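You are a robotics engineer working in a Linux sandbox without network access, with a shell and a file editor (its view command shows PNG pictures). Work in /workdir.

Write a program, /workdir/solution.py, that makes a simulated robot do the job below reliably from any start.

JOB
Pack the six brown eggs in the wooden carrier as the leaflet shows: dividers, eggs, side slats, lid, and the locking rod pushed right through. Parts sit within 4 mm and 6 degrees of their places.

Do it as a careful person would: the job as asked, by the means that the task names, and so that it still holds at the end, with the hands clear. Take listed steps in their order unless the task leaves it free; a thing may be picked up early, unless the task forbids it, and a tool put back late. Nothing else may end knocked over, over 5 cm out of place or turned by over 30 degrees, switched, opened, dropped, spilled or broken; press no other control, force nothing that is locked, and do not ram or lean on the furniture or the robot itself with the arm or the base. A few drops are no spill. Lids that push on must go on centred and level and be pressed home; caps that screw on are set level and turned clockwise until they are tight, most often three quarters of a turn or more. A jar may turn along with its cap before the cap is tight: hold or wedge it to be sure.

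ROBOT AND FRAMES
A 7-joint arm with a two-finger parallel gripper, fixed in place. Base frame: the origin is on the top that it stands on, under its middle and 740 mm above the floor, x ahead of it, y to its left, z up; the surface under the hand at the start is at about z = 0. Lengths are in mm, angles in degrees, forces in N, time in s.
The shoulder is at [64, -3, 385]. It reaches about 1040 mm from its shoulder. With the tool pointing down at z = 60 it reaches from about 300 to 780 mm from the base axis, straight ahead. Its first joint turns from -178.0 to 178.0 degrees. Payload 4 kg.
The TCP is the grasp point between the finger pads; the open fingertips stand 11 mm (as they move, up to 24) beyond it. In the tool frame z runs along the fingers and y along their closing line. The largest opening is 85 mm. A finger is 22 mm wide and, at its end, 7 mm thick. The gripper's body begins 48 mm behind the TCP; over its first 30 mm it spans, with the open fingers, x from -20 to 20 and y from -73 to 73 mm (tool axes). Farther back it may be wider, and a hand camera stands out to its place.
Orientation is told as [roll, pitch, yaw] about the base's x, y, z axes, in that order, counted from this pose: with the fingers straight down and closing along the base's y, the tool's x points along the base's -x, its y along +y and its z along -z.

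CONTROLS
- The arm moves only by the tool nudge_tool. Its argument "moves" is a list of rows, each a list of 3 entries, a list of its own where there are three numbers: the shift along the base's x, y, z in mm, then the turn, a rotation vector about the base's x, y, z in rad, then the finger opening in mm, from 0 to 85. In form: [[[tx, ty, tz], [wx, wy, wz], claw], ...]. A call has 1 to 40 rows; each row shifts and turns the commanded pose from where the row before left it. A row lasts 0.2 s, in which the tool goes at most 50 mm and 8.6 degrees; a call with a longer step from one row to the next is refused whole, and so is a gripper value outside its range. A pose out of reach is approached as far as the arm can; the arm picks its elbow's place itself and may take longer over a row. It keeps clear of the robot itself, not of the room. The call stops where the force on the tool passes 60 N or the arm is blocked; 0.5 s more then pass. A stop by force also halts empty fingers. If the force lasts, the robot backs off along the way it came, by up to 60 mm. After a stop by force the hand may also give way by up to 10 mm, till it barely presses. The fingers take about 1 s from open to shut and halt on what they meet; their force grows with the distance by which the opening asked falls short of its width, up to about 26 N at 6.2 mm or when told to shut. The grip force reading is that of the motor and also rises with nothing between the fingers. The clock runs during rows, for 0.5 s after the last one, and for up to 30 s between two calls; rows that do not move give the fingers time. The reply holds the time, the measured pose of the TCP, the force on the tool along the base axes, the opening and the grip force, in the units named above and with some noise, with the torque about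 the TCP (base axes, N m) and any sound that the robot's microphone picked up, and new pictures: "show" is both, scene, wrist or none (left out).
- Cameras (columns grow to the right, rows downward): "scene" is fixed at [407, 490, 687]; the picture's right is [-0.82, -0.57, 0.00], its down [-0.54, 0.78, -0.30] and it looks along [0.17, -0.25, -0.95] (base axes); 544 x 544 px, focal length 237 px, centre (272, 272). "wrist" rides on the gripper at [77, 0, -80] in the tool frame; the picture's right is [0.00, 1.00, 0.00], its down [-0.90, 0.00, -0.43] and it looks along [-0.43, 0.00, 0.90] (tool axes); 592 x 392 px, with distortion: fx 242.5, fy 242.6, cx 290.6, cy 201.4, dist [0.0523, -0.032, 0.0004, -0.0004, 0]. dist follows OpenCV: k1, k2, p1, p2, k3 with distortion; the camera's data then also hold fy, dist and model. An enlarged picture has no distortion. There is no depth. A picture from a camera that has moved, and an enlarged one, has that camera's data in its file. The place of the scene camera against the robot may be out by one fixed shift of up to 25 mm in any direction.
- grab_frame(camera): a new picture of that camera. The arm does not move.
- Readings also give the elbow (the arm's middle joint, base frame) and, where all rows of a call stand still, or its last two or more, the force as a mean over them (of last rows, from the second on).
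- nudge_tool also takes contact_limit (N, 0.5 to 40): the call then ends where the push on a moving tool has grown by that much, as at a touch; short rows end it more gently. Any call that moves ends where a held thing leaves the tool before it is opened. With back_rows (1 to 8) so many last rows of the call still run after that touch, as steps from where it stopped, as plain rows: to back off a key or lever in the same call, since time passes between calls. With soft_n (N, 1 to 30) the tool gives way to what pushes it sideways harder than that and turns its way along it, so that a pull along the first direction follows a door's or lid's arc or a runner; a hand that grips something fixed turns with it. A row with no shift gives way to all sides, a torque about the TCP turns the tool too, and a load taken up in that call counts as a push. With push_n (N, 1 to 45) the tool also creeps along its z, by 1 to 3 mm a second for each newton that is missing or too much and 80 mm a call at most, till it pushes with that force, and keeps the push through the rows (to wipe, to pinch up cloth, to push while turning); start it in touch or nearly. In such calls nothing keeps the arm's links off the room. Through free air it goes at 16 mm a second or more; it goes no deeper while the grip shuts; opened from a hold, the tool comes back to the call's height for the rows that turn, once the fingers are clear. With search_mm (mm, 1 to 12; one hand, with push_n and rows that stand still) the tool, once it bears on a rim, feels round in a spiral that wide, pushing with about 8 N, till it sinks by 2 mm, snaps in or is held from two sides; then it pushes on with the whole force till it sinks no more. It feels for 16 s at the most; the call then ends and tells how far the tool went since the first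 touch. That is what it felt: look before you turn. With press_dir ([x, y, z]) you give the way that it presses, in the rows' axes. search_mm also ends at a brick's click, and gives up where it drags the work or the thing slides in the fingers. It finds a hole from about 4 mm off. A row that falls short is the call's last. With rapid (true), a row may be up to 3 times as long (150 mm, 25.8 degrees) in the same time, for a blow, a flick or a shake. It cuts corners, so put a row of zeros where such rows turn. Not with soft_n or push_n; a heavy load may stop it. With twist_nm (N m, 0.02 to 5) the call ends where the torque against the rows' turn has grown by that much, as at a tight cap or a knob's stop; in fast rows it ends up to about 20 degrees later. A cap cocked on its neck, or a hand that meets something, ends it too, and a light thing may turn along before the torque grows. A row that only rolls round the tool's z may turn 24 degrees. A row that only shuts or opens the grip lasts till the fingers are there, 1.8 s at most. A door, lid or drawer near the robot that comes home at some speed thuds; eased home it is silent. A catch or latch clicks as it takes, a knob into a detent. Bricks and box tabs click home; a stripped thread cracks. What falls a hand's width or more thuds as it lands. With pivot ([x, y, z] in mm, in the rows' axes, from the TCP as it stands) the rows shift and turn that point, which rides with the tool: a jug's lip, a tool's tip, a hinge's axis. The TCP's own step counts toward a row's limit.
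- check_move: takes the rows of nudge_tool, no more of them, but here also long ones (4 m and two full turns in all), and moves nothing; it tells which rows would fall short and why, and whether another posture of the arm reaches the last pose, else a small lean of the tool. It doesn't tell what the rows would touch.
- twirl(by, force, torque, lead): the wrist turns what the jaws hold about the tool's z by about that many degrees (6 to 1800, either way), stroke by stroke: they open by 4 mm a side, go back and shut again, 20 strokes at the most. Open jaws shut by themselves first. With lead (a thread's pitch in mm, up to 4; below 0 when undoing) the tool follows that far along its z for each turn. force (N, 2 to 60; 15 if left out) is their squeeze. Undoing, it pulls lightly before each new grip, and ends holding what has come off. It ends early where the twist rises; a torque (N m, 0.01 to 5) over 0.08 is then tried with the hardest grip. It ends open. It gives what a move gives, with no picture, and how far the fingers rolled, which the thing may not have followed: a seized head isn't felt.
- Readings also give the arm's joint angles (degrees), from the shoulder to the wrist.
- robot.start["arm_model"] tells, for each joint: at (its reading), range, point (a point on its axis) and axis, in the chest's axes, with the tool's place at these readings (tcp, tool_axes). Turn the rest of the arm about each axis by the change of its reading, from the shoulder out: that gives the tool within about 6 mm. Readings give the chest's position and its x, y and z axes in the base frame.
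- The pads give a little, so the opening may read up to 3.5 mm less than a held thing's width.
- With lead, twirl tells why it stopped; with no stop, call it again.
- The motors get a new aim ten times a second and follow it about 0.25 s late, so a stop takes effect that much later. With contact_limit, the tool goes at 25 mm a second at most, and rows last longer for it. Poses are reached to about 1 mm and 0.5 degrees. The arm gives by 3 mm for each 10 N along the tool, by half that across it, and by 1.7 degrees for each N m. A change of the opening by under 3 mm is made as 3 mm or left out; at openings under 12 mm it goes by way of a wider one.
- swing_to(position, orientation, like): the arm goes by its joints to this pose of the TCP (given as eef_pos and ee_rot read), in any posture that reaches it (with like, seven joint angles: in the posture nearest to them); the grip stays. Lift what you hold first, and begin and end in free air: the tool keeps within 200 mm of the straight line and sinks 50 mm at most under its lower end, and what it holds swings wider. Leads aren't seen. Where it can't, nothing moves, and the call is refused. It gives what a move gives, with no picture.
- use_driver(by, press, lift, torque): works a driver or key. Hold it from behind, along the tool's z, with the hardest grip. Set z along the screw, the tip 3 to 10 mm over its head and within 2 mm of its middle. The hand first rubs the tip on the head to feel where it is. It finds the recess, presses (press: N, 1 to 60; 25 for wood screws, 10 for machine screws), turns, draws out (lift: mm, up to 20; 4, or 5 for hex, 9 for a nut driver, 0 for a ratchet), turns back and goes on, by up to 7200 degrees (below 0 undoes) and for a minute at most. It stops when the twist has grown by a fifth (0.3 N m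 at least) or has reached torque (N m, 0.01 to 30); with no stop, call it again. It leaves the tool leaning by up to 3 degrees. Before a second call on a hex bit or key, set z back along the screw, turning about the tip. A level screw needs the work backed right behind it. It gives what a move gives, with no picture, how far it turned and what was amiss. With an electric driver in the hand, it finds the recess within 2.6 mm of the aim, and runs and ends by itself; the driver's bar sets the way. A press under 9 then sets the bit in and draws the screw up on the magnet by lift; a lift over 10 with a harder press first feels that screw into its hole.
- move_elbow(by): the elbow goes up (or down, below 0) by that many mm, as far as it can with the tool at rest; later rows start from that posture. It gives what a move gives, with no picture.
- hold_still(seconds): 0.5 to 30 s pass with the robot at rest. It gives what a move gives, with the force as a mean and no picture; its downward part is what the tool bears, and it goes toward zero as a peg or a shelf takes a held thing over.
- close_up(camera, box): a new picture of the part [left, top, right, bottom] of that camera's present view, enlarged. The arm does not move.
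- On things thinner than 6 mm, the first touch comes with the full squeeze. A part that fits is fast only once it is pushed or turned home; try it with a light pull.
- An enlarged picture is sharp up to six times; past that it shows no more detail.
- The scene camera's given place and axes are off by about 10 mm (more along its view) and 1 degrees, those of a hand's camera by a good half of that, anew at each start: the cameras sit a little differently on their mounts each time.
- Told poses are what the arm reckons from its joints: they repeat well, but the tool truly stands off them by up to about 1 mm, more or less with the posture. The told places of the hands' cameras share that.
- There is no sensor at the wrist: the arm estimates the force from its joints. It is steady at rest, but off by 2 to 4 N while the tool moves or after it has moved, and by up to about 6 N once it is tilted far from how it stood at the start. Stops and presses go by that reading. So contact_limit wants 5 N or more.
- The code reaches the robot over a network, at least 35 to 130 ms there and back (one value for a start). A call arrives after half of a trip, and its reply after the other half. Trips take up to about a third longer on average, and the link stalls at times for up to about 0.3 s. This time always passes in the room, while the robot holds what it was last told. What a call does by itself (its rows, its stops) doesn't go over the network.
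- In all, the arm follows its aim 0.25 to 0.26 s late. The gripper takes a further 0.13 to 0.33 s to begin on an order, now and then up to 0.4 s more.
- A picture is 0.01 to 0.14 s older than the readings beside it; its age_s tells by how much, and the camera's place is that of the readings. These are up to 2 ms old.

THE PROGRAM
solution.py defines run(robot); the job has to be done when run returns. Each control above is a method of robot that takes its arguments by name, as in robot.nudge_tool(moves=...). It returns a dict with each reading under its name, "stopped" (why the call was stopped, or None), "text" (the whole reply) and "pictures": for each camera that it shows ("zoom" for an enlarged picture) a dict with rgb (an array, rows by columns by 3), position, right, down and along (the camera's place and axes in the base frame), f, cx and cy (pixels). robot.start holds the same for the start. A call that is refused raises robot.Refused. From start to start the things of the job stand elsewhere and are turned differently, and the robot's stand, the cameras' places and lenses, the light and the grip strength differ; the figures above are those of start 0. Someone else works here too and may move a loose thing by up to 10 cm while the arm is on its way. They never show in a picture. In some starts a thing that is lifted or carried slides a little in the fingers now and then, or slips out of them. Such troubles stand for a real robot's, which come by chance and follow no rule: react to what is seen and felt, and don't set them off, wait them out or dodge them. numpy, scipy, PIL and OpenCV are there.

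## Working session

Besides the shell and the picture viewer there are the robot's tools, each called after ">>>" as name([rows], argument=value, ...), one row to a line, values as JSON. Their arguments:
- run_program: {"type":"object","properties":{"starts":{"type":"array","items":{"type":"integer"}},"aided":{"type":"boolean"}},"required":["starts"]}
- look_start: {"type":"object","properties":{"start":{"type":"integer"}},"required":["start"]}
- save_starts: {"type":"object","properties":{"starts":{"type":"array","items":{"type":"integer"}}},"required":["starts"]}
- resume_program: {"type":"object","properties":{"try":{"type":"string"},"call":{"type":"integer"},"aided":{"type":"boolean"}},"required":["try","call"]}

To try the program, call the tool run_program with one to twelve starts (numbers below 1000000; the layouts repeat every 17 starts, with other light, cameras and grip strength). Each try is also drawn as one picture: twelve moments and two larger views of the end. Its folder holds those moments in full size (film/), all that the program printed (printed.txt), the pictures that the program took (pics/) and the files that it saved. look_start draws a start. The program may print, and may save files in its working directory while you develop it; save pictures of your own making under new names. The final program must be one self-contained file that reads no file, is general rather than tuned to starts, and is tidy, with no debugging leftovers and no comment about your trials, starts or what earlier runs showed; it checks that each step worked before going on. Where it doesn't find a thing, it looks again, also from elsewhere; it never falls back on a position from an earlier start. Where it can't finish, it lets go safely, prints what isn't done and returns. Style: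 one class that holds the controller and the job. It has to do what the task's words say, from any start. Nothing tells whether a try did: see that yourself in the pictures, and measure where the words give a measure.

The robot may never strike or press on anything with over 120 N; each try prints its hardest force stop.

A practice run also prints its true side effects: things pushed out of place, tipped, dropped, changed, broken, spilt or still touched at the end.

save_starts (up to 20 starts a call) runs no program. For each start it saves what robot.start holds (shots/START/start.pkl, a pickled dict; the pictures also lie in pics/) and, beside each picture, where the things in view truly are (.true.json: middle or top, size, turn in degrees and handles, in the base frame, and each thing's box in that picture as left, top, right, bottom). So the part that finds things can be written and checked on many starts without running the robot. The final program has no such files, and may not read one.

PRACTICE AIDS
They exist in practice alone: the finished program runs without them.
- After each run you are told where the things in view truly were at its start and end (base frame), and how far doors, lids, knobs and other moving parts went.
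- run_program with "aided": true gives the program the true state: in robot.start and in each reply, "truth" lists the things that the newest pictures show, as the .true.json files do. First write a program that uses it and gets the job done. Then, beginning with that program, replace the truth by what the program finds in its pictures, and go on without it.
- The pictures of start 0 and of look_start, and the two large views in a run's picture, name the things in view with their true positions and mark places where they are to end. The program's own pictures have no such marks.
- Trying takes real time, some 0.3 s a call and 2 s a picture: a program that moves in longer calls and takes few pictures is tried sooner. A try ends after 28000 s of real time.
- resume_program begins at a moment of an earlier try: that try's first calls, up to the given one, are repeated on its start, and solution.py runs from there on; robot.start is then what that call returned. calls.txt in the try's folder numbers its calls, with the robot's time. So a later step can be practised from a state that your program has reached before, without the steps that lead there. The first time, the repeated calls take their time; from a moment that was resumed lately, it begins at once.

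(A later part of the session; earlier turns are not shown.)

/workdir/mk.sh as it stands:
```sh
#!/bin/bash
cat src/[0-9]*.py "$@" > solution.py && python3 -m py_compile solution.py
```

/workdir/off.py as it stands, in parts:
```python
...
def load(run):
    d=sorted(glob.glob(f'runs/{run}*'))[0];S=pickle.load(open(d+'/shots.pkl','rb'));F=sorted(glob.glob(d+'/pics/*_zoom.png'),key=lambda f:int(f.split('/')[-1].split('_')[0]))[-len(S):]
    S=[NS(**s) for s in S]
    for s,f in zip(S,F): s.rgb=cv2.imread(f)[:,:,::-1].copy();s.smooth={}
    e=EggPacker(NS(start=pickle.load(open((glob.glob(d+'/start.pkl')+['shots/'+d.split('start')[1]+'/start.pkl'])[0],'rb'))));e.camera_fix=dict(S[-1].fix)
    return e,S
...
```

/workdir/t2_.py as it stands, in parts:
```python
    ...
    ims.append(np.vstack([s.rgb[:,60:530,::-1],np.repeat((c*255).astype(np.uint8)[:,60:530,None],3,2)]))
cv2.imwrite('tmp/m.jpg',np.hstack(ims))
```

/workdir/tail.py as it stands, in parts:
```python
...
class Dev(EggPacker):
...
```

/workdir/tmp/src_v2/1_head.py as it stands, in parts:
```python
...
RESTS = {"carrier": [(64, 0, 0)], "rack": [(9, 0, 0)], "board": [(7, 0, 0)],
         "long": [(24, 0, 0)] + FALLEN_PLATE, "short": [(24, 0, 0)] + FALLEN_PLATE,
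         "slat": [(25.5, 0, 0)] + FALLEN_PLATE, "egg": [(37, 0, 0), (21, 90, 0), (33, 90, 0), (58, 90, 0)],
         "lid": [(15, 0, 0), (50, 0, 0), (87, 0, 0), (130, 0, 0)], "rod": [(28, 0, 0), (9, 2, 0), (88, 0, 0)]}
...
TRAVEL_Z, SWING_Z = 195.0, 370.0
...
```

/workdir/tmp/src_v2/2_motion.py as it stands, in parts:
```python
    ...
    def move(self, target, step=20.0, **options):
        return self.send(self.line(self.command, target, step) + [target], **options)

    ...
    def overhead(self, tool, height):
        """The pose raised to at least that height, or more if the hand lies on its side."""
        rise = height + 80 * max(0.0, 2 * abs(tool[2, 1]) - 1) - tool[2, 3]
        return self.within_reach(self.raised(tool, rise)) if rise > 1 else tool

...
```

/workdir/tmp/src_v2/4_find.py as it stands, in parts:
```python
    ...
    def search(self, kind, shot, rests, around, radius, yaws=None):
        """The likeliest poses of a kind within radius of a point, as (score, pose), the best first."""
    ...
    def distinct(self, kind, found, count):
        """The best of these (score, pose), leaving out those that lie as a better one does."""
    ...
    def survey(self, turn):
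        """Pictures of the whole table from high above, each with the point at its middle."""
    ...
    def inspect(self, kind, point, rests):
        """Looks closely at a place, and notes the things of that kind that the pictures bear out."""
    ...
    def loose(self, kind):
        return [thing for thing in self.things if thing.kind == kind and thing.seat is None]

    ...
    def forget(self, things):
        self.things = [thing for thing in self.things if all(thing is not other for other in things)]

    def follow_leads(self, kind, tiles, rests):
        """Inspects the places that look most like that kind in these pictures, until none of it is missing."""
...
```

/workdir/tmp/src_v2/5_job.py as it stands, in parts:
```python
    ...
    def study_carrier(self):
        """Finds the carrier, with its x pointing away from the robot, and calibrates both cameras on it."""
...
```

```bash
cd /workdir && cat src/2_motion.py; sed -n 100,250p src/4_find.py
```

```text
    # ------------------------------------------------------------------ motion

    def measure_arm(self, start):
        model = start["arm_model"]
        joints = np.array(model["point"]) + start["chest position"]
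        self.shoulder = np.array([*joints[0, :2], joints[1, 2]])
        self.hand_length = np.linalg.norm(np.array(model["tcp"]) - model["point"][5])
        self.joint_limits = np.array(model["range"])[:, 1]
        self.links = upper, fore = np.linalg.norm(joints[[3, 5]] - joints[[1, 3]], axis=1)
        folded = np.sqrt(upper ** 2 + fore ** 2 + 2 * upper * fore * np.cos(np.radians(self.joint_limits[3])))
        self.wrist_range = (folded + 10, upper + fore - 14)

    def told_pose(self, position, angles):
        tool = self.pose(position, *angles[::-1])
        tool[:3, :3] = tool[:3, :3] @ READING_ZERO
        return tool

    def read(self, reply):
        self.tool = self.told_pose(reply["eef_pos"], reply["ee_rot"])
        self.width, self.squeeze = float(reply["width"]), float(reply["grasp_force"])
        self.joints = np.array(reply["joint angles"], float)
        self.stopped = reply["stopped"]

    def wrist_of(self, tool):
        return tool[:3, 3] - self.hand_length * tool[:3, 2] - self.shoulder

    def bearing_of(self, point):
        return float(np.degrees(np.arctan2(point[1] - self.shoulder[1], point[0] - self.shoulder[0])))

    def arm_coordinates(self, tool):
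        """The wrist's bearing and radius, the TCP's height, and the hand's heading, tilt and roll."""
        wrist = self.wrist_of(tool)
        bearing = np.degrees(np.arctan2(wrist[1], wrist[0]))
        heading, pitch, roll = Rotation.from_matrix(tool[:3, :3] @ HAND_DOWN).as_euler("ZYX", degrees=True)
        return np.array([bearing, np.hypot(*wrist[:2]), tool[2, 3],
                         bearing + self.wrap(heading - bearing), -pitch, roll])

    def from_arm_coordinates(self, coordinates):
        bearing, radius, height, *angles = coordinates
        tool = self.hand((0, 0, height), *angles)
        outward = np.array([np.cos(np.radians(bearing)), np.sin(np.radians(bearing))])
        tool[:2, 3] = self.shoulder[:2] + radius * outward + self.hand_length * tool[:2, 2]
        return tool

    def posture(self, tool):
        """The joint angles that give this pose with the elbow up and the wrist least twisted."""
        wrist, (upper, fore) = self.wrist_of(tool), self.links
        span, bearing = np.linalg.norm(wrist), np.arctan2(wrist[1], wrist[0])
        elbow = np.arccos(np.clip((span ** 2 - upper ** 2 - fore ** 2) / (2 * upper * fore), -1, 1))
        shoulder = np.arccos(wrist[2] / span) - np.arctan2(fore * np.sin(elbow), upper + fore * np.cos(elbow))
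        forearm = Rotation.from_euler("ZY", [bearing, shoulder + elbow])
        first, bend, last = (forearm.inv() * Rotation.from_matrix(tool[:3, :3])).as_euler("ZYZ", degrees=True)
        wrists = self.wrap(np.array([(-first, bend, 180 - last), (180 - first, -bend, -last)]))
        strain = np.abs(wrists[:, 0] - self.joints[4] / 3) + 1000 * (np.abs(wrists[:, ::2]).max(1) > 150)
        return np.array([*np.degrees([bearing, shoulder, 0, elbow]), *wrists[strain.argmin()]])

    def reachable(self, tool):
        joints = self.posture(tool)
        within_limits = joints[1] > -2 and (np.abs(joints) < self.joint_limits - (25, 10, 0, 0, 25, 5, 25)).all()
        return within_limits and self.wrist_range[0] < np.linalg.norm(self.wrist_of(tool)) < self.wrist_range[1]

    def free(self, tool, opening, part, room=0.5):
        """Whether the hand has reach and room at that pose, and on its way in."""
        return (self.reachable(tool) and self.reachable(self.raised(tool, 35))
                and all(self.clearance(self.backed(tool, by), opening, part) > room for by in (0, 30)))

    def send(self, poses, **options):
        """Commands the poses, a row each. Tells whether the arm went all the way."""
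        for first in range(0, len(poses), 40):
            rows = []
            for pose in poses[first:first + 40]:
                # The robot rounds each row, so the rest is carried on to the next.
                shift = (pose[:3, 3] - self.command[:3, 3]).round(1)
                turn = np.radians(self.turn_of(pose @ self.inv(self.command))).round(3)
                rows.append([shift.tolist(), turn.tolist(), float(self.claw)])
                self.command = self.pose(shift) @ self.turned(self.command, np.degrees(turn), self.command[:3, 3])
            self.read(self.robot.nudge_tool(moves=rows, **options))
            if self.stopped or np.linalg.norm(self.tool[:3, 3] - self.command[:3, 3]) > 6:
                self.command = self.tool.copy()
                return False
        return True

    def line(self, start, end, step):
        shift, turn = end[:3, 3] - start[:3, 3], self.turn_of(self.inv(start) @ end)
        count = int(max(np.linalg.norm(shift) / step, np.linalg.norm(turn) / 6)) + 1
        return [self.pose(shift * share) @ start @ self.twist([0, 0, 0, *(turn * share)])
                for share in np.arange(1, count + 1) / count]

    def arc(self, start, end):
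        """Stations on a way round the robot's base, so close that the tool hardly sags between them."""
        first, last = self.arm_coordinates(start), self.arm_coordinates(end)
        poses = [self.from_arm_coordinates(first + share * (last - first)) for share in np.linspace(0, 1, 25)]
        swept = np.abs(np.diff([self.posture(pose)[:6] for pose in poses], axis=0)).max(1).cumsum()
        stations = np.searchsorted(swept, np.linspace(0, swept[-1], int(swept[-1] / 25) + 2)[1:-1])
        return [poses[k + 1] for k in np.unique(stations)] + [end]

    def move(self, target, step=20.0, **options):
        return self.send(self.line(self.command, target, step) + [target], **options)

    def reach(self, target, step=20.0, **options):
        """Moves to a pose that has to be reached. An arm that was pressing on something needs a second go."""
        for _ in range(2):
            if self.send(self.line(self.command, target, step) + [target] * 2, **options):
                return
            if self.stopped:
                break
        raise RuntimeError(f"the arm did not get to {target[:3, 3].round()} ({self.stopped})")

    def ease_down(self, depth, sway):
        """Lowers the tool until it touches, swaying to and fro over the first few millimetres."""
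        way = [self.pose(np.sin(k * np.pi / 4) * sway - (0, 0, k / 4)) @ self.command for k in range(25)]
        self.send(way + self.line(way[-1], self.raised(way[0], -depth), 4), contact_limit=9)

    def swing_like(self, target, joints):
        position = target[:3, 3].round(1)
        angles = Rotation.from_matrix(target[:3, :3] @ READING_ZERO).as_euler("xyz", degrees=True).round(1)
        self.read(self.robot.swing_to(position=position.tolist(), orientation=angles.tolist(), like=joints.tolist()))
        self.command = self.tool.copy() if self.stopped else self.told_pose(position, angles)
        return not self.stopped

    def turn_wrist_over(self, twist):
        """Twists the forearm to that angle with the hand in line with it, which hardly moves a held thing."""
        rise = TRAVEL_Z + 50 + self.hand_length - (self.shoulder + self.wrist_of(self.command))[2]
        high = self.within_reach(self.raised(self.command, rise))
        arm = self.posture(high)[:4]
        forearm = self.pose(yaw=arm[0], pitch=arm[1] + arm[3])[:3, 2]
        straight = self.turned(high, self.turn_between(high[:3, 2], forearm), self.shoulder + self.wrist_of(high))
        return self.move(high) and all(
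            self.swing_like(straight, np.array([*arm, angle, 0, self.wrap(self.joints[4] + self.joints[6] - angle)]))
            for angle in (self.joints[4], twist))

    def swing(self, target):
        """Goes to a pose in free air by the joints, which keeps the elbow up and clear of the room."""
        joints = self.posture(target)
        with suppress(self.robot.Refused):
            return self.swing_like(target, joints)
        with suppress(self.robot.Refused):
            if abs(joints[4] - self.joints[4]) > 90:
                return self.turn_wrist_over(joints[4]) and self.swing_like(target, joints)
        return self.move(target)

    def within_reach(self, tool):
        """The pose, moved toward the robot or away from it as far as the arm's length demands."""
        coordinates = self.arm_coordinates(tool)
        limits = np.square(self.wrist_range) - self.wrist_of(tool)[2] ** 2
        coordinates[1] = np.clip(coordinates[1], *np.sqrt(np.maximum(limits, 0)))
        return self.from_arm_coordinates(coordinates)

    def overhead(self, tool, height):
        """The pose raised to at least that height, or more if the hand lies on its side."""
        rise = height + 80 * max(0.0, 2 * abs(tool[2, 1]) - 1) - tool[2, 3]
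        return self.within_reach(self.raised(tool, rise)) if rise > 1 else tool

    def travel(self, target, height=TRAVEL_Z):
        """Goes up to at least that height, across, and down to the target."""
        start, end = self.overhead(self.command, height), self.overhead(target, height)
        if not ((start is self.command or self.move(start)) and all(map(self.swing, self.arc(start, end)))):
            raise RuntimeError(f"the arm was stopped on its way ({self.stopped})")
        if end is not target:
            self.reach(target)

    def grip(self, opening):
        self.claw = opening
        self.send([self.command] * 3)

    def grip_gently(self):
        """Shuts the fingers by steps, until they hold an egg firmly but not hard enough to crack it."""
        while self.claw > 24 and self.width - self.claw < (7 if self.squeeze < 17 else 2.5):
            self.grip(self.claw - 3.1)

    def settle(self, target, points, tolerance, tries=14):
        """Approaches the target anew until points that ride with the tool are where they should be.

        The tolerance is in mm along the hand's heading, across it, and upward.
        """
        axes = self.pose(yaw=self.yaw_of(target))[:3, :3]
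        wanted = self.apply(target, points)
        aim = target
        self.move(aim, 10)
        for attempt in range(tries):
            error = (self.apply(self.tool, points) - wanted) @ axes / tolerance
            if np.abs(error).max() < 1 + 0.04 * attempt:
                break
            turn = self.turn_of(self.inv(self.tool) @ target)
            askew = np.abs(error - error.mean(0)).max() > 0.6
            shift = -axes @ (error.mean(0) * tolerance)
            aim = self.pose(0.35 * shift) @ aim @ self.twist([0, 0, 0, *(0.35 * turn * askew)])
            side = (-1) ** attempt * (1.2 + 0.13 * (attempt % 5))
            away = self.pose((side, side, 1.3)) @ aim @ self.twist([0, 0, 0, 0, 0, 0.7 * side * askew])
            self.send([away, aim, aim])
        return (self.apply(self.tool, points) - wanted) @ axes

                    break
        return kept

    def view_of(self, point, radius, distance, tilt, turn=0.0, aside=0.0):
        """A picture of all that lies within radius of a point."""
        frame = self.pose(point, self.bearing_of(point) + turn)
        tool = self.viewpoint(self.apply(frame, (0, aside, 0)), self.yaw_of(frame), distance, tilt)
        self.travel(tool, max(TRAVEL_Z, tool[2, 3] - 80))
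        return self.shoot(self.circle(point, radius, 2)[:, :3])

    def survey(self, turn):
        """Pictures of the whole table from high above, each with the point at its middle."""
        tiles = []
        for radius, bearings in ((690, (35, 10, -15, -40)), (460, (-55, -20, 15)), (240, (5, -50))):
            for bearing in bearings:
                point = self.apply(self.pose((*self.shoulder[:2], 20), bearing + turn / 2), (radius + 2 * turn, 0, 0))
                tiles.append((self.view_of(point, 175, 480, 10, turn), point))
        return tiles

    def polish(self, kind, pose, shots, maps, fallen):
        """Tries the poses that look much alike in the first picture against them all."""
        ray = self.apply(pose, self.shapes[kind].middle) - self.camera_of(shots[0])[:3, 3] if fallen else np.eye(3)[2]
        grid = np.mgrid[-6:7:3, -6:7:3, -24:25:4] if fallen else np.mgrid[-24:25:3, -24:25:3, 0:1]
        shifts = grid.reshape(3, -1).T @ np.array([(1, 0, 0), (0, 1, 0), ray / ray[2]])
        rounds = [product(range(-36, 37, 9), range(-40, 41, 20), [0]), product((0, -4, 4), (0, -8, 8), (0, -2, 2))]
        for turns in rounds if fallen else [product([0], [0], (0, -1.5, 1.5, -3, 3))]:
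            axes = np.array([np.cross(ray, pose[:3, 0]), pose[:3, 0], ray])
            axes /= np.linalg.norm(axes, axis=1)[:, None]
            best = []
            for turn in turns:
                trial = self.turned(pose, turn @ axes, self.apply(pose, self.shapes[kind].middle))
                scores = sum(self.match(kind, shot, each, trial, shifts) for shot, each in zip(shots, maps))
                best.append((scores.max(), self.pose(shifts[scores.argmax()]) @ trial))
            pose = max(best, key=lambda each: each[0])[1]
        return pose

    def inspect(self, kind, point, rests):
        """Looks closely at a place, and notes the things of that kind that the pictures bear out."""
        if not self.held:
            self.grip(OPEN)
        # Views from several sides agree only once the camera has been calibrated on the carrier.
        sides = [(30, 0), (10, -100), (10, 100)] if self.carrier else [(30, 0)]
        shots = [self.view_of(point, 135, 340, tilt, 0, aside) for tilt, aside in sides]
        maps, fallen = [self.edge_maps(kind, shot, 3) for shot in shots], len(rests) > 1
        found = self.search(kind, shots[0], rests if self.carrier else SEEMING_RESTS, point, 150)
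        poses = [self.polish(kind, pose, shots, maps, fallen) for _, pose in found]
        spread = (5, 5, 0.5, 0.05, 0.05, 3) if self.carrier else (8, 8, 10, 1, 1, 3)
        if fallen:
            poses += [self.upended(kind, pose) for pose in poses
                      if kind in DIVIDERS or (kind == "egg" and pose[2, 2] < 0.6)]
            spread = (4, 4, 4, 25, 25, 0.01) if kind == "egg" else (4, 4, 4, 10, 4, 4)
        self.note([(kind, pose) for pose in poses], shots, spread)
        for holder in self.loose(kind) if kind in PLACES else ():
            guesses = [(part, holder.pose @ self.pose(place))
                       for part, place in product(HOLDERS, PLACES[kind]) if HOLDERS[part] == kind]
            self.note(guesses, shots, (10, 1, 0.3, 10, 0.05, 1) if kind == "rack" else (2, 2, 1, 8, 8, 0.01))

    def upended(self, kind, pose):
        return pose @ self.pose(2 * self.shapes[kind].middle, 0, 180)

    def evidence(self, thing, shots):
        """How well the pictures bear out a thing, from 0 to 1: by an outline of its own, and by its colour inside."""
        body = self.apply(thing.pose, self.shapes[thing.kind].body)
        if self.carrier and min(body[:, 2].min(), self.gap(body, thing)) < -1.5:
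            return 0.0
        if thing.kind == "rod":
            body = self.apply(thing.pose, KNOB)
        found, inside, expected = [], [], 0
        for shot in shots:
            edges = self.outline(thing.kind, (self.inv(thing.pose) @ self.camera_of(shot))[:3, 3], rim=True)
            expected += len(edges)
            points = self.apply(thing.pose, edges[:, :3])
            others = self.edge_mask(shot, [other for other in self.things if other is not thing], 1.3)
            edges = edges[self.unhidden(shot, points, thing) & ~self.sample(shot, others, points)]
            if len(edges):
                scan = self.scan_edges(thing.kind, edges, thing.pose, shot, 1.5)
                offset, weight, fall = self.nearest_edges(scan)
                in_place = np.abs(offset - self.bloom * fall) < 0.6 + 0.5 * scan.scale
                found += list(in_place * np.minimum(weight / 0.6, 1))
            colours = cv2.GaussianBlur(shot.rgb.astype(np.float32), (0, 0), 0.9)
            worth = self.colour_map("knob" if thing.kind == "rod" else thing.kind, colours)
            if thing.kind in (*DIVIDERS, "egg"):
                rough = maximum_filter(np.hypot(*np.gradient(np.log(colours.sum(2) + 120))), 5) > 0.06
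                worth = worth * (~rough | self.edge_mask(shot, [thing], 4))
            inside += list(self.sample(shot, worth, body[self.unhidden(shot, body, thing)]))
        return sum(found) / max(len(found), 0.35 * expected) * sum(inside) / (len(inside) + 1)

    def note(self, guesses, shots, spread):
        """Fits each guess (kind, pose) to the pictures, and adds the best ones to the known things."""
        found = []
        for kind, pose in guesses:
            thing = self.thing(kind, pose)
            for span in (1.3 * max(spread[:3]), 3):
                thing.pose = self.fit(thing, shots, spread, span)[0]
            # In a close match the longer thing wins (a short divider also fits a long one), then the upright one.
            bonus = self.shapes[kind].high[0] / 100 + 0.05 * thing.pose[2, 2]
            found.append((self.evidence(thing, shots) * (1 + bonus), thing))
        for _, thing in sorted(found, key=lambda each: -each[0]):
            if self.missing(thing.kind) and self.evidence(thing, shots) > LEAST_EVIDENCE[thing.kind]:
                self.things.append(thing)

    def loose(self, kind):
        return [thing for thing in self.things if thing.kind == kind and thing.seat is None]

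    def missing(self, kind):
        return sum(thing.kind == kind for thing in self.things) < COUNTS[kind]

    def forget(self, things):
        self.things = [thing for thing in self.things if all(thing is not other for other in things)]

    def follow_leads(self, kind, tiles, rests):
        """Inspects the places that look most like that kind in these pictures, until none of it is missing."""
        if self.missing(kind):
            found = [each for shot, point in tiles for each in self.search(kind, shot, rests, point, 300)]
            visited = [self.middle_of(thing) for thing in self.loose(kind)]
            for _, pose in self.distinct(kind, found, COUNTS[kind] + 3):
                point = self.apply(pose, self.shapes[kind].middle)
                if self.missing(kind) and all(np.linalg.norm(point - other) > 30 for other in visited):
                    self.inspect(kind, point, rests)
                    visited += [point] + [self.middle_of(thing) for thing in self.loose(kind)]

    def find(self, kind, last_seen=()):
        """The unpacked thing of a kind to take next: one that lies in the carrier, else the nearest upright one.

        What is missing is sought where it was last seen, then all over the table.
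        """
        rests = RESTS[kind] if last_seen else RESTS[kind][:1]
        for index, point in enumerate(last_seen):
            if self.missing(kind) and all(np.linalg.norm(point - other) > 30 for other in last_seen[:index]):
                self.inspect(kind, point, rests)
        for turn in (0, 30, -30):
            if not self.missing(kind) or turn and self.loose(kind) and not last_seen:
                break
            if turn or last_seen or not self.tiles:
                self.tiles = self.survey(turn)
            if kind in PLATES:
                self.follow_leads("rack", self.tiles, RESTS["rack"])
            self.follow_leads(kind, self.tiles, RESTS[kind] if turn else rests)
        if not self.loose(kind):
            raise RuntimeError(f"no {NAMES[kind]} was found")
        return min(self.loose(kind), key=lambda thing: (not self.in_carrier(thing), self.lean_of(thing.pose) > 20,
                                                        np.linalg.norm(thing.pose[:2, 3] - self.shoulder[:2])))

    def in_carrier(self, thing):
        if self.carrier is None:
            return False
        return (np.abs(self.apply(self.inv(self.carrier.pose), self.middle_of(thing))[:2]) < (95, 70)).all()
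```

```bash
cd /workdir && cat > mont.py <<'E'
import sys,cv2,json,numpy as np,glob
d=sys.argv[1]; cols=int(sys.argv[2]); w=int(sys.argv[3]); ims=[]
for n in sys.argv[4:]:
    f=glob.glob(f"runs/{d}/pics/{int(n):03d}_*.png")[0]; im=cv2.imread(f); j=json.load(open(f[:-3]+"json"))
    h=int(w*.68); s=min(w/im.shape[1],h/im.shape[0]); im=cv2.resize(im,None,fx=s,fy=s,interpolation=cv2.INTER_AREA); o=np.zeros((h,w,3),np.uint8); o[:im.shape[0],:im.shape[1]]=im[:h,:w]
    cv2.putText(o,f"{n} {[int(v) for v in j['position']]}",(3,14),0,.45,(0,255,255),1); ims.append(o)
while len(ims)%cols: ims.append(ims[0]*0)
cv2.imwrite("tmp/m.jpg",np.vstack([np.hstack(ims[i:i+cols]) for i in range(0,len(ims),cols)]))
E
python3 mont.py 029_start114 4 330 196 204 212 213 219 223 225 232 236 238 245 247 250 253 255 258 264 266 269 274
```

```text
(no output)
```

View /workdir/tmp/m.jpg

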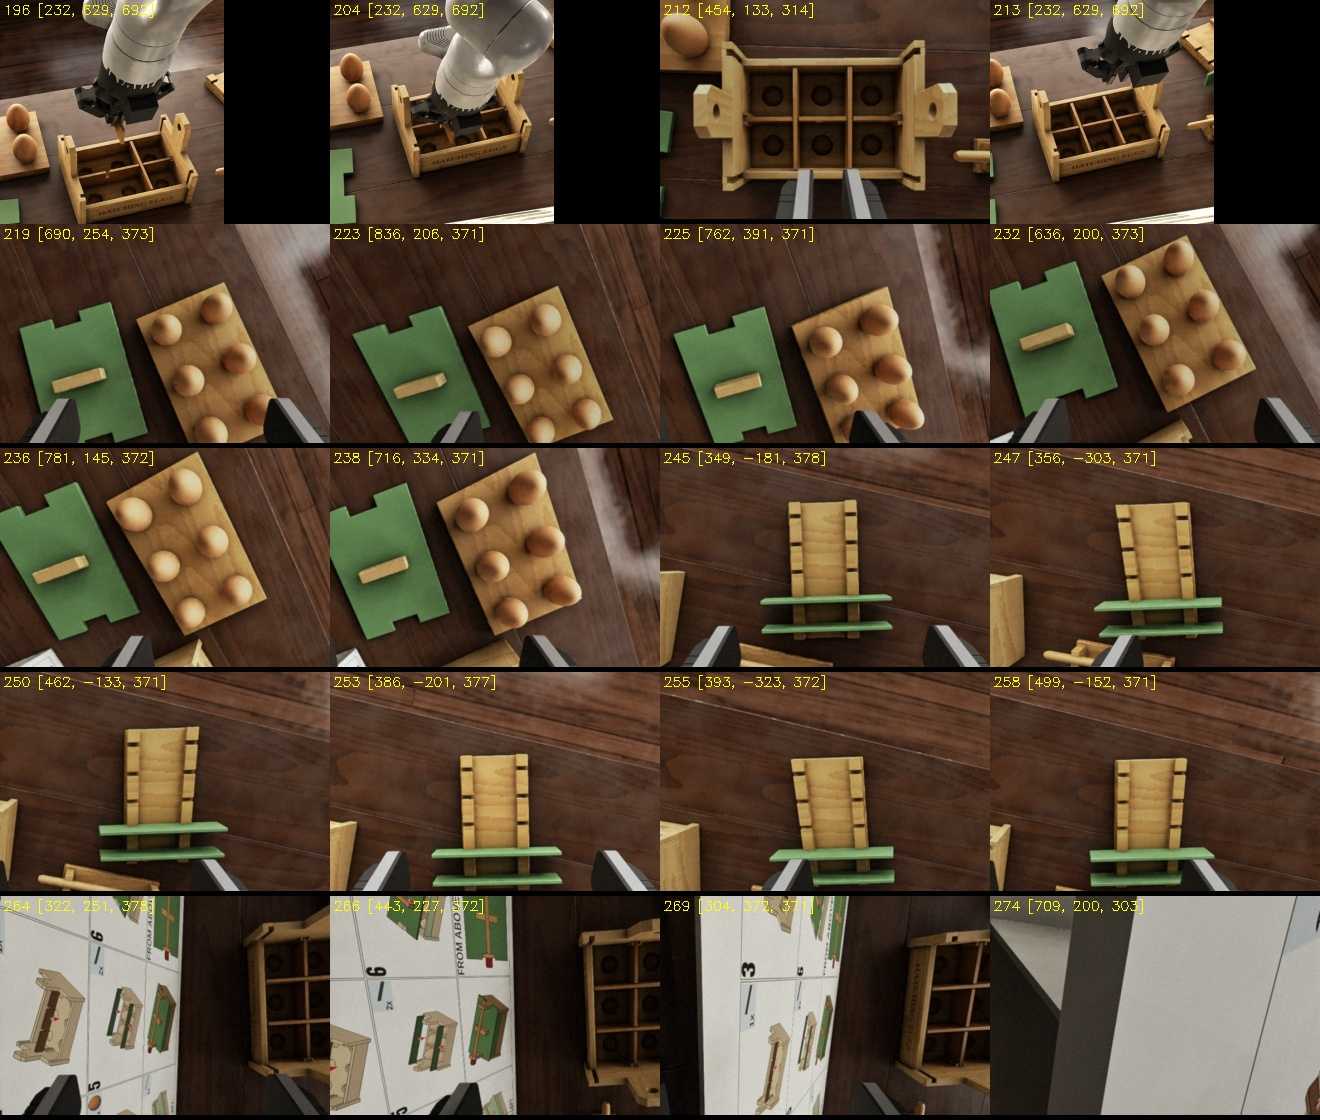

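```bash
cd /workdir
python3 - <<'E'
import json,glob
seen=set()
for f in sorted(glob.glob("shots/*/pics/*.true.json")):
    J=json.load(open(f)); J=J if isinstance(J,list) else J.get("things",J)
    for t in J:
        if "leaflet" in t["name"] and f.split("/")[1] not in seen and len(seen)<4:
            seen.add(f.split("/")[1]); print(f,t)
E
cat > var.py <<'E'
KINDS = ("long", "short", "egg", "slat", "lid", "rod")
ORACLE = False
SEED = 0
LOW = False
DROPS = {}
def _r(s):
    s.move(s.overhead(s.command, SWING_Z)); s.study_carrier(); s.tiles = s.survey(0)
    found = [each for shot, point in s.tiles for each in s.search("egg", shot, RESTS["egg"][:1], point, 300)]
    leads = s.distinct("egg", found, 9); print("LEADS", [(round(v, 2), T[:3, 3].round().tolist()) for v, T in leads])
    s.inspect("egg", leads[0][1][:3, 3], RESTS["egg"][:1])
    s.forget(s.loose("egg")); s.follow_leads("board", s.tiles, RESTS["board"])
Dev.run = _r
E
./mk.sh tail.py var.py; sed -n 1,100p src/4_find.py; sed -n '/def viewpoint/,/def [a-z_]*(self/p;/def look_at/,/^$/p' src/3_vision.py; grep -n "look_at\|view_of" src/*.py | cut -c1-170
```

```text
shots/0/pics/000_scene.true.json {'name': 'carrier leaflet', 'centre': [278.0, 243.0, 133.0], 'size': [420.0, 193.0, 265.0], 'yaw': 45.0, 'tilt': 0, 'foot_top_z': [0.0, 265.0], 'box': [284, 258, 477, 351]}
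shots/1/pics/000_scene.true.json {'name': 'carrier leaflet', 'centre': [300.0, 288.0, 133.0], 'size': [420.0, 193.0, 265.0], 'yaw': 46.0, 'tilt': 0, 'foot_top_z': [0.0, 265.0], 'box': [237, 213, 384, 362]}
shots/10/pics/000_scene.true.json {'name': 'carrier leaflet', 'centre': [386.0, 352.0, 133.0], 'size': [420.0, 193.0, 265.0], 'yaw': 50.0, 'tilt': 0, 'foot_top_z': [0.0, 265.0], 'box': [214, 325, 418, 484]}
shots/12/pics/000_scene.true.json {'name': 'carrier leaflet', 'centre': [268.0, 300.0, 133.0], 'size': [420.0, 193.0, 265.0], 'yaw': 41.0, 'tilt': 0, 'foot_top_z': [0.0, 265.0], 'box': [265, 290, 409, 399]}
    # ----------------------------------------------------------------- finding

    def colour_map(self, kind, colours):
        """How well each pixel has the colour of that kind: green, red, or else yellower or far paler than the table."""
        red, green, blue = np.moveaxis(colours, -1, 0)
        if kind == "knob":
            return np.clip(10 * (red - 2 * green + blue) / (red + 40) - 2.5, 0, 1)
        paint, pale = np.clip(self.greenness(colours)[..., 0] / 15, 0, 1), np.clip((green - 190) / 30, 0, 1)
        # Strong light bleaches green paint to white, but wood to yellow.
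        if kind in GREEN + DIVIDERS:
            paint = np.maximum(paint, pale * (green > red - 4) * (red < blue + 52))
        if kind in GREEN:
            return paint
        yellow = (green - blue) / (green + blue + 40)
        return (1 - paint) * np.clip((yellow - np.clip(np.percentile(yellow, 40), 0.07, 0.13)) / 0.05 - 0.4, pale, 1)

    def sample(self, shot, image, points):
        """The image's values where the shot shows these points."""
        pixels = np.rint(self.project(shot, points)[0])
        columns, rows = np.clip(pixels, 0, np.array(image.shape[::-1]) - 1).astype(int).T
        return image[rows, columns]

    def edge_mask(self, shot, things, width):
        """Which pixels lie within width (mm) of an edge of these things."""
        mask = np.zeros(shot.rgb.shape[:2], np.uint8)
        for thing in things:
            edges = self.visible_edges(thing, thing.pose, shot)
            strokes = edges[:, None, :3] + [[-1], [1]] * edges[:, None, 3:]
            pixels, depths = self.project(shot, self.apply(thing.pose, strokes))
            for ends, depth in zip(np.rint(pixels).astype(int).tolist(), depths[:, 0]):
                cv2.line(mask, *ends, 1, int(2 * width * shot.f / depth) + 1)
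        return mask > 0

    def edge_maps(self, kind, shot, reach):
        """For twelve directions, how clear an edge of no known thing lies near each pixel; then, what is red."""
        colours = cv2.GaussianBlur(shot.rgb.astype(np.float32), (0, 0), 0.9)
        tones = self.green_tones(colours) if kind in GREEN else 160 * np.log(colours + 40)
        down, right = np.gradient(tones, axis=(0, 1))
        steep = np.sqrt((down ** 2 + right ** 2).sum(2)) + 1e-6
        worth = steep / (steep + 8) * (0.3 + 0.7 * maximum_filter(self.colour_map(kind, colours), 5))
        worth[self.edge_mask(shot, self.things, 2)] = 0
        facing = [np.linalg.norm(np.cos(angle) * down - np.sin(angle) * right, axis=2) / steep
                  for angle in np.arange(12) * np.pi / 12]
        maps = np.array([cv2.blur(maximum_filter(worth * each ** 24, 2 * reach + 1), (3, 3)) for each in facing])
        maps = np.array([*(maps - 0.5 * maps.mean(0)), self.colour_map("knob", colours)], np.float32)
        return np.pad(maps, ((0, 0), (1, 1), (1, 1)), constant_values=0.15)

    def match(self, kind, shot, maps, pose, shifts):
        """How well the outline lies on edges when the pose is moved by each of the shifts."""
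        camera = self.camera_of(shot)
        edges = self.outline(kind, (self.inv(pose) @ camera)[:3, 3], 240)
        edges = edges[np.linspace(0, len(edges) - 1, 90).astype(int)]
        points = self.apply(pose, edges[:, :3])
        along = self.project(shot, points + edges[:, 3:] @ pose[:3, :3].T)[0] - self.project(shot, points)[0]
        layer = np.rint(np.arctan2(along[:, 1], along[:, 0]) * 12 / np.pi).astype(int) % 12
        if kind == "rod":
            points[::6], layer[::6] = self.apply(pose, KNOB), 12
        x, y, z = (self.apply(self.inv(camera), points).T[:, None].astype(np.float32)
                   + (shifts @ camera[:3, :3]).T[:, :, None].astype(np.float32))
        zoom = float(shot.f) / np.maximum(z, 1)
        columns = np.clip(x * zoom + float(shot.centre[0] + 1.5), 0, maps.shape[2] - 1).astype(np.int32)
        rows = np.clip(y * zoom + float(shot.centre[1] + 1.5), 0, maps.shape[1] - 1).astype(np.int32)
        # Edges of a rare direction, such as a plate's ends, count for more.
        weight = np.bincount(layer)[layer] ** -0.3
        return maps.take((layer * maps.shape[1] + rows) * maps.shape[2] + columns) @ weight / weight.sum()

    def search(self, kind, shot, rests, around, radius, yaws=None):
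        """The likeliest poses of a kind within radius of a point, as (score, pose), the best first."""
        maps = self.edge_maps(kind, shot, int(2.5 * shot.f / self.project(shot, around)[1] + 0.8))
        middle, size = self.shapes[kind].middle, np.array(shot.rgb.shape[1::-1])
        shifts = np.mgrid[-48:50:4, -48:50:4, 0:1].reshape(3, -1).T
        steps = np.arange(50 - radius, radius, 100)
        if yaws is None:
            yaws = np.arange(0, 360 if kind == "rod" else 180, 20 if kind == "egg" else 3)
        found = []
        for (height, pitch, roll), x, y in product(rests, around[0] + steps, around[1] + steps):
            columns, rows = np.clip(self.project(shot, shifts + (x, y, height))[0] + 1, 0, size + 1).astype(int).T
            if maps[:, rows, columns].max() < 0.35:
                continue
            best = []
            for yaw in yaws[:1] if kind == "egg" and not pitch else yaws:
                pose = self.pose((x, y, height), yaw, pitch, roll) @ self.pose(-middle)
                scores = self.match(kind, shot, maps, pose, shifts)
                for _ in range(4 if kind == "egg" else 2):
                    peak = shifts[scores.argmax()]
                    best.append((scores.max(), self.pose(peak) @ pose))
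                    scores[np.abs(shifts - peak).max(1) < 25] = 0
            found += self.distinct(kind, best, 4)
        return self.distinct(kind, found, 12)

    def distinct(self, kind, found, count):
        """The best of these (score, pose), leaving out those that lie as a better one does."""
        kept = []
        for score, pose in sorted(found, key=lambda each: -each[0]):
            middle = (*self.shapes[kind].middle, 1)
            if all(np.linalg.norm((pose - other) @ middle) > 25 or pose[:3, 2] @ other[:3, 2] < 0.8
                   for _, other in kept):
                kept.append((score, pose))
                if len(kept) == count:
                    break
    def viewpoint(self, point, heading, distance, tilt=25.0):
        """A pose within reach from which the hand camera looks at the point, as near as may be to that asked."""
        options = product((0, -30, 30, -60, 60, 180), range(-48, 41, 8), range(-32, 33, 8))
        for turn, lean, roll in sorted(options, key=lambda option: np.abs(option) @ (0.5, 1, 1.6)):
            tool = self.hand((0, 0, 0), heading + turn, tilt + lean, roll)
            tool[:3, 3] = point - self.apply(tool @ self.mount, (0, -0.08 * distance, distance))
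            outside = np.linalg.norm(tool[:2, 3] - self.shoulder[:2]) > 175
            if outside and self.reachable(tool) and self.clearance(tool, self.width, self.held) > 15:
                return tool
        raise RuntimeError(f"no view of {np.round(point)} is within reach")

    def look_at(self, thing, heading, distance, tilt=25.0, aside=0.0):
    def look_at(self, thing, heading, distance, tilt=25.0, aside=0.0):
        point = self.middle_of(thing) + aside * self.pose(yaw=heading)[:3, 1]
        self.travel(self.viewpoint(point, heading, distance, tilt))
        return self.shoot(self.corners_of(thing))

src/3_vision.py:248:    def look_at(self, thing, heading, distance, tilt=25.0, aside=0.0):
src/4_find.py:103:    def view_of(self, point, radius, distance, tilt, turn=0.0, aside=0.0):
src/4_find.py:116:                tiles.append((self.view_of(point, 175, 480, 10, turn), point))
src/4_find.py:142:        shots = [self.view_of(point, 135, 340, tilt, 0, aside) for tilt, aside in sides]
src/5_job.py:31:            if self.calibrate([self.look_at(self.carrier, yaw + turn, *view) for turn, *view in sides]):
src/5_job.py:33:                if self.calibrate_scene() and self.see_carrier([self.look_at(self.carrier, yaw, 250)], 1):
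src/5_job.py:197:        shots = [self.look_at(self.carrier, self.yaw_of(self.tool), 250), self.scene_shot(self.carrier)]
src/5_job.py:300:        shot = self.look_at(plate, self.yaw_of(self.tool), 220)
src/5_job.py:387:            self.see_carrier([self.look_at(self.carrier, self.yaw_of(self.carrier.pose) + turn, 260, tilt)])
src/5_job.py:412:        shots = [self.look_at(egg, self.bearing_of(egg.pose[:3, 3]), 220, 20, aside) for aside in (-90, 90)]
src/5_job.py:621:        shots = [self.look_at(rod, self.yaw_of(self.carrier.pose) - 90, 230, 20),
src/5_job.py:698:        if not self.see_carrier([self.look_at(self.carrier, yaw, 280), self.scene_shot(self.carrier)], 8):
```

>>> run_program(starts=[114], aided=true)

```text
start 114: the program ran to its end; ended at 220 s after 111 calls; force stops 0; side effects: none; picture: runs/030_start114/film.png
truly, at the start (base frame, mm): egg carrier middle [468.0, 121.0, 64.0], turned 47.0 degrees; long divider middle [340.0, -176.0, 24.0], turned 59.0 degrees; short divider middle [409.0, -217.0, 24.0], turned 59.0 degrees; side slat middle [305.0, -156.0, 26.0], turned 59.0 degrees; short divider middle [374.0, -196.0, 24.0], turned 59.0 degrees; side slat middle [271.0, -135.0, 26.0], turned 59.0 degrees; brown egg middle [636.0, 167.0, 37.0], turned 45.0 degrees; brown egg middle [689.0, 220.0, 37.0], turned 45.0 degrees; brown egg middle [743.0, 273.0, 37.0], turned 45.0 degrees; brown egg middle [689.0, 114.0, 37.0], turned 45.0 degrees; brown egg middle [742.0, 167.0, 37.0], turned 45.0 degrees; brown egg middle [796.0, 219.0, 37.0], turned 45.0 degrees; carrier lid middle [633.0, 361.0, 15.0], turned 38.0 degrees; locking rod middle [257.0, -40.0, 28.0], turned -45.0 degrees; egg board middle [715.0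, 193.0, 7.0], turned 45.0 degrees; slotted board middle [340.0, -176.0, 9.0], turned 59.0 degrees
truly, at the end (base frame, mm): egg carrier middle [468.0, 121.0, 64.0], turned 47.0 degrees; long divider middle [340.0, -176.0, 24.0], turned 59.0 degrees; short divider middle [409.0, -217.0, 24.0], turned 59.0 degrees; side slat middle [305.0, -156.0, 26.0], turned 59.0 degrees; short divider middle [374.0, -196.0, 24.0], turned 59.0 degrees; side slat middle [271.0, -135.0, 26.0], turned 59.0 degrees; brown egg middle [636.0, 167.0, 37.0], turned 45.0 degrees; brown egg middle [689.0, 220.0, 37.0], turned 45.0 degrees; brown egg middle [743.0, 273.0, 37.0], turned 45.0 degrees; brown egg middle [689.0, 114.0, 37.0], turned 45.0 degrees; brown egg middle [742.0, 167.0, 37.0], turned 45.0 degrees; brown egg middle [796.0, 219.0, 37.0], turned 45.0 degrees; carrier lid middle [633.0, 361.0, 15.0], turned 38.0 degrees; locking rod middle [257.0, -40.0, 28.0], turned -45.0 degrees; egg board middle [715.0, 193.0, 7.0], turned 45.0 degrees; carrier leaflet middle [268.0, 300.0, 133.0], turned 41.0 degrees
```

```bash
cd /workdir && ./mk.sh; grep -E "LEADS|cand|noted" runs/030_start114/printed.txt | cut -c1-520; grep -E "^ #" runs/030_start114/printed.txt | tail -14 | cut -c1-90; sed -n 3,53p src/5_job.py; sed -n '/def clearance/,/^$/p;/def gap/,/^$/p' src/*.py
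```

```text
  cand [9] carrier:0.79[473,112,2,46,0,0] carrier:0.57[471,117,21,46,1,-1] carrier:0.45[474,113,-30,46,1,0] carrier:0.43[512,154,4,47,-1,-1] carrier:0.41[595,244,1,47,0,0] carrier:0.39[474,120,-4,42,1,0] carrier:0.35[504,154,25,47,-2,0] carrier:0.33[608,260,-47,47,0,1] carrier:0.32[464,109,-39,56,0,0]
  noted carrier [473.01 112.68   2.58  46.95   0.28  -0.42]
LEADS [(np.float64(0.59), [690.0, 218.0, 37.0]), (np.float64(0.58), [742.0, 274.0, 37.0]), (np.float64(0.54), [638.0, 165.0, 37.0]), (np.float64(0.53), [692.0, 111.0, 37.0]), (np.float64(0.52), [787.0, 226.0, 37.0]), (np.float64(0.48), [742.0, 166.0, 37.0]), (np.float64(0.37), [392.0, -206.0, 37.0]), (np.float64(0.37), [357.0, -177.0, 37.0]), (np.float64(0.36), [374.0, -243.0, 37.0])]
  cand [28, 29, 30] egg*:0.65[795,218,36,-1,0,0] egg*:0.62[688,113,36,-2,0,0] egg*:0.59[742,166,36,-1,0,0] egg*:0.58[742,166,36,0,0,0] egg*:0.56[636,166,36,0,0,0] egg*:0.55[636,166,36,-2,0,0] egg*:0.53[742,272,36,-2,0,0] egg*:0.51[689,219,36,1,0,0] egg:0.40[705,256,37,0,0,0]
  noted egg [795.66 218.81  36.29  -1.44   0.     0.  ]
  noted egg [688.81 113.5   36.4   -2.93  -0.    -0.  ]
  noted egg [742.21 166.08  36.11  -1.5    0.     0.  ]
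  noted egg [636.08 166.8   36.36   0.07  -0.    -0.  ]
  cand [31, 32, 33] board*:0.90[715,192,0,44,0,0] board*:0.89[715,192,0,44,0,0] board:0.51[753,229,0,44,0,0] board:0.50[753,229,0,44,0,0] board:0.34[659,192,0,134,0,0] board:0.33[715,135,0,134,0,0] board:0.03[646,321,0,44,0,0] board:0.02[588,320,0,134,0,0] board:0.02[588,320,0,134,0,0]
  noted board [715.69 192.19   0.64  44.63   0.    -0.03]
  cand [31, 32, 33] egg*:0.67[795,218,36,44,1,0] egg*:0.62[742,165,36,44,1,0] egg*:0.61[688,113,36,44,0,0] egg*:0.60[636,166,36,44,1,0] egg*:0.57[743,271,36,44,0,0] egg*:0.54[689,219,36,44,1,0]
  noted egg [795.85 218.54  36.47  44.63   1.01   0.23]
  noted egg [742.46 165.79  36.04  44.62   1.21   0.83]
  noted egg [688.95 113.18  36.25  44.62   0.25   0.41]
  noted egg [636.36 166.6   36.57  44.63   1.37   0.21]
  noted egg [743.14 271.85  36.38  44.63   0.71   0.6 ]
 #92 swing t179.9 p[569.8, -9.4, 303.2] r[0.1, 21.8, 179.0] F[-1.2, -1.1, 0.4] M[0.03, 0.0
 #93 swing t181.6 p[612.5, 192.0, 265.9] r[0.1, 29.7, -160.8] F[-0.9, -0.5, -0.3] M[-0.02,
 #95 swing t183.3 p[655.1, 174.4, 271.0] r[-0.2, 22.6, -160.9] F[-0.3, 0.8, 0.1] M[-0.3, 0
 #96 swing t185.1 p[691.7, 151.2, 275.8] r[-0.1, 15.7, -160.8] F[-1.3, 1.0, -0.8] M[-0.36,
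 #97 swing t187.4 p[723.7, 124.2, 280.6] r[0.2, 10.1, -160.7] F[-0.2, -1.0, 0.9] M[0.02, 0
 #99 swing t189.4 p[658.4, 313.9, 280.7] r[0.2, 10.1, -160.7] F[0.9, -1.0, -1.2] M[0.03, 0
 #101 nudge t207.7 p[658.4, 313.9, 280.7] r[0.2, 10.1, -160.7] F[0.8, -1.1, -1.3] M[0.05, 
 #102 swing t209.4 p[658.7, 261.3, 266.0] r[0.0, 16.5, -162.1] F[-0.2, 0.2, 0.7] M[-0.11, 
 #103 swing t211.2 p[652.1, 213.8, 251.4] r[-0.3, 23.2, -162.5] F[-0.8, 0.0, -0.8] M[0.0, 
 #104 swing t212.9 p[639.3, 171.4, 236.8] r[0.0, 30.1, -163.7] F[-0.3, 0.6, -1.0] M[-0.01,
 #106 swing t214.8 p[681.8, 152.1, 241.3] r[0.0, 22.5, -163.5] F[-1.4, 0.6, 0.6] M[-0.27, 
 #107 swing t216.5 p[722.0, 123.8, 247.2] r[0.0, 15.3, -163.5] F[0.5, 0.1, -1.2] M[-0.24, 
 #108 swing t218.0 p[747.1, 99.2, 250.2] r[0.2, 10.0, -163.4] F[-1.3, 0.4, 0.6] M[-0.2, 0.
 #110 swing t219.8 p[690.4, 291.1, 249.6] r[0.3, 10.0, -163.4] F[0.0, -0.2, 0.8] M[-0.05, 
    def refine(self, thing, shots, spread, span, least=0.45):
        """Fits a thing to the pictures and keeps the result if enough of its edges were found."""
        pose, support = self.fit(thing, shots, spread, span)
        if support >= least:
            thing.pose = pose
        return support >= least

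    def set_carrier(self, pose):
        self.carrier.pose = pose
        for thing in self.things:
            if thing.seat is not None:
                thing.pose = pose @ thing.seat

    def see_carrier(self, shots, play=4):
        seen = self.refine(self.carrier, shots, (play, play, 0.3, 0.03, 0.03, play / 5), 1.5 * play)
        self.set_carrier(self.pose((*self.carrier.pose[:2, 3], 0), self.yaw_of(self.carrier.pose)))
        return seen

    def study_carrier(self):
        """Finds the carrier, with its x pointing away from the robot, and calibrates both cameras on it."""
        sides = [(-45, 330, 5, 0), (-135, 260, -5, 0), (-90, 240, 15, 120), (-90, 240, 15, -120),
                 (45, 260, 0, 0), (0, 200, 15, 0)]
        last_seen = []
        for attempt in range(5):
            self.carrier = self.find("carrier", last_seen)
            bearing = self.bearing_of(self.carrier.pose[:3, 3])
            yaw = bearing + self.wrap(self.yaw_of(self.carrier.pose) - bearing, 180)
            self.set_carrier(self.pose((*self.carrier.pose[:2, 3], 0), yaw))
            if self.calibrate([self.look_at(self.carrier, yaw + turn, *view) for turn, *view in sides]):
                self.travel(self.from_arm_coordinates((bearing - 25 * attempt, 300, 340, bearing, 0, 0)))
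                if self.calibrate_scene() and self.see_carrier([self.look_at(self.carrier, yaw, 250)], 1):
                    return
            last_seen = [self.middle_of(self.carrier)]
            self.forget([self.carrier])
            self.uncalibrate()
        raise RuntimeError("the cameras could not be calibrated on the carrier")

    def find_carrier(self):
        """Finds the carrier again after it has been moved; by its lid, once that is on."""
        packed = [self.carrier] + [thing for thing in self.things if thing.seat is not None]
        mark = next((thing for thing in packed if thing.kind == "lid"), self.carrier)
        self.forget(packed)
        try:
            found = self.find(mark.kind, [self.middle_of(mark)])
        finally:
            self.things += packed
        self.forget([found])
        yaw = self.yaw_of(self.carrier.pose)
        yaw += self.wrap(self.yaw_of(found.pose) - yaw, 180)
        self.set_carrier(self.pose((*found.pose[:2, 3], 0), yaw))

    def gap(self, points, without=None):
        """The least distance, up to 20 mm, between these points and the known things."""
        least = 20.0
        for thing in self.things:
            shape, local = self.shapes[thing.kind], self.apply(self.inv(thing.pose), points)
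            near = (np.abs(local - shape.middle) < shape.high - shape.middle + max(least, 0)).all(1)
            if thing is not without and near.any():
                least = min(least, self.box_distance(shape.boxes, local[near]).min())
        return least

    def clearance(self, tool, opening, without=None):
        """The least distance between the hand at that pose and the table or a known thing."""
        opening = round(opening)
        if opening not in self.hand_points:
            boxes = self.hand_boxes(opening)
            grid = np.vstack([list(product(*[np.linspace(*ends, int(np.ptp(ends) / 9) + 2) for ends in box]))
                              for box in boxes])
            skin = grid[self.box_distance(boxes, grid) > -0.1]
            self.hand_points[opening] = np.vstack([self.box_edges(boxes, 4.0)[:, :3], skin])
        points = self.apply(tool, self.hand_points[opening])
        return min(points[:, 2].min(), self.gap(points, without))
```

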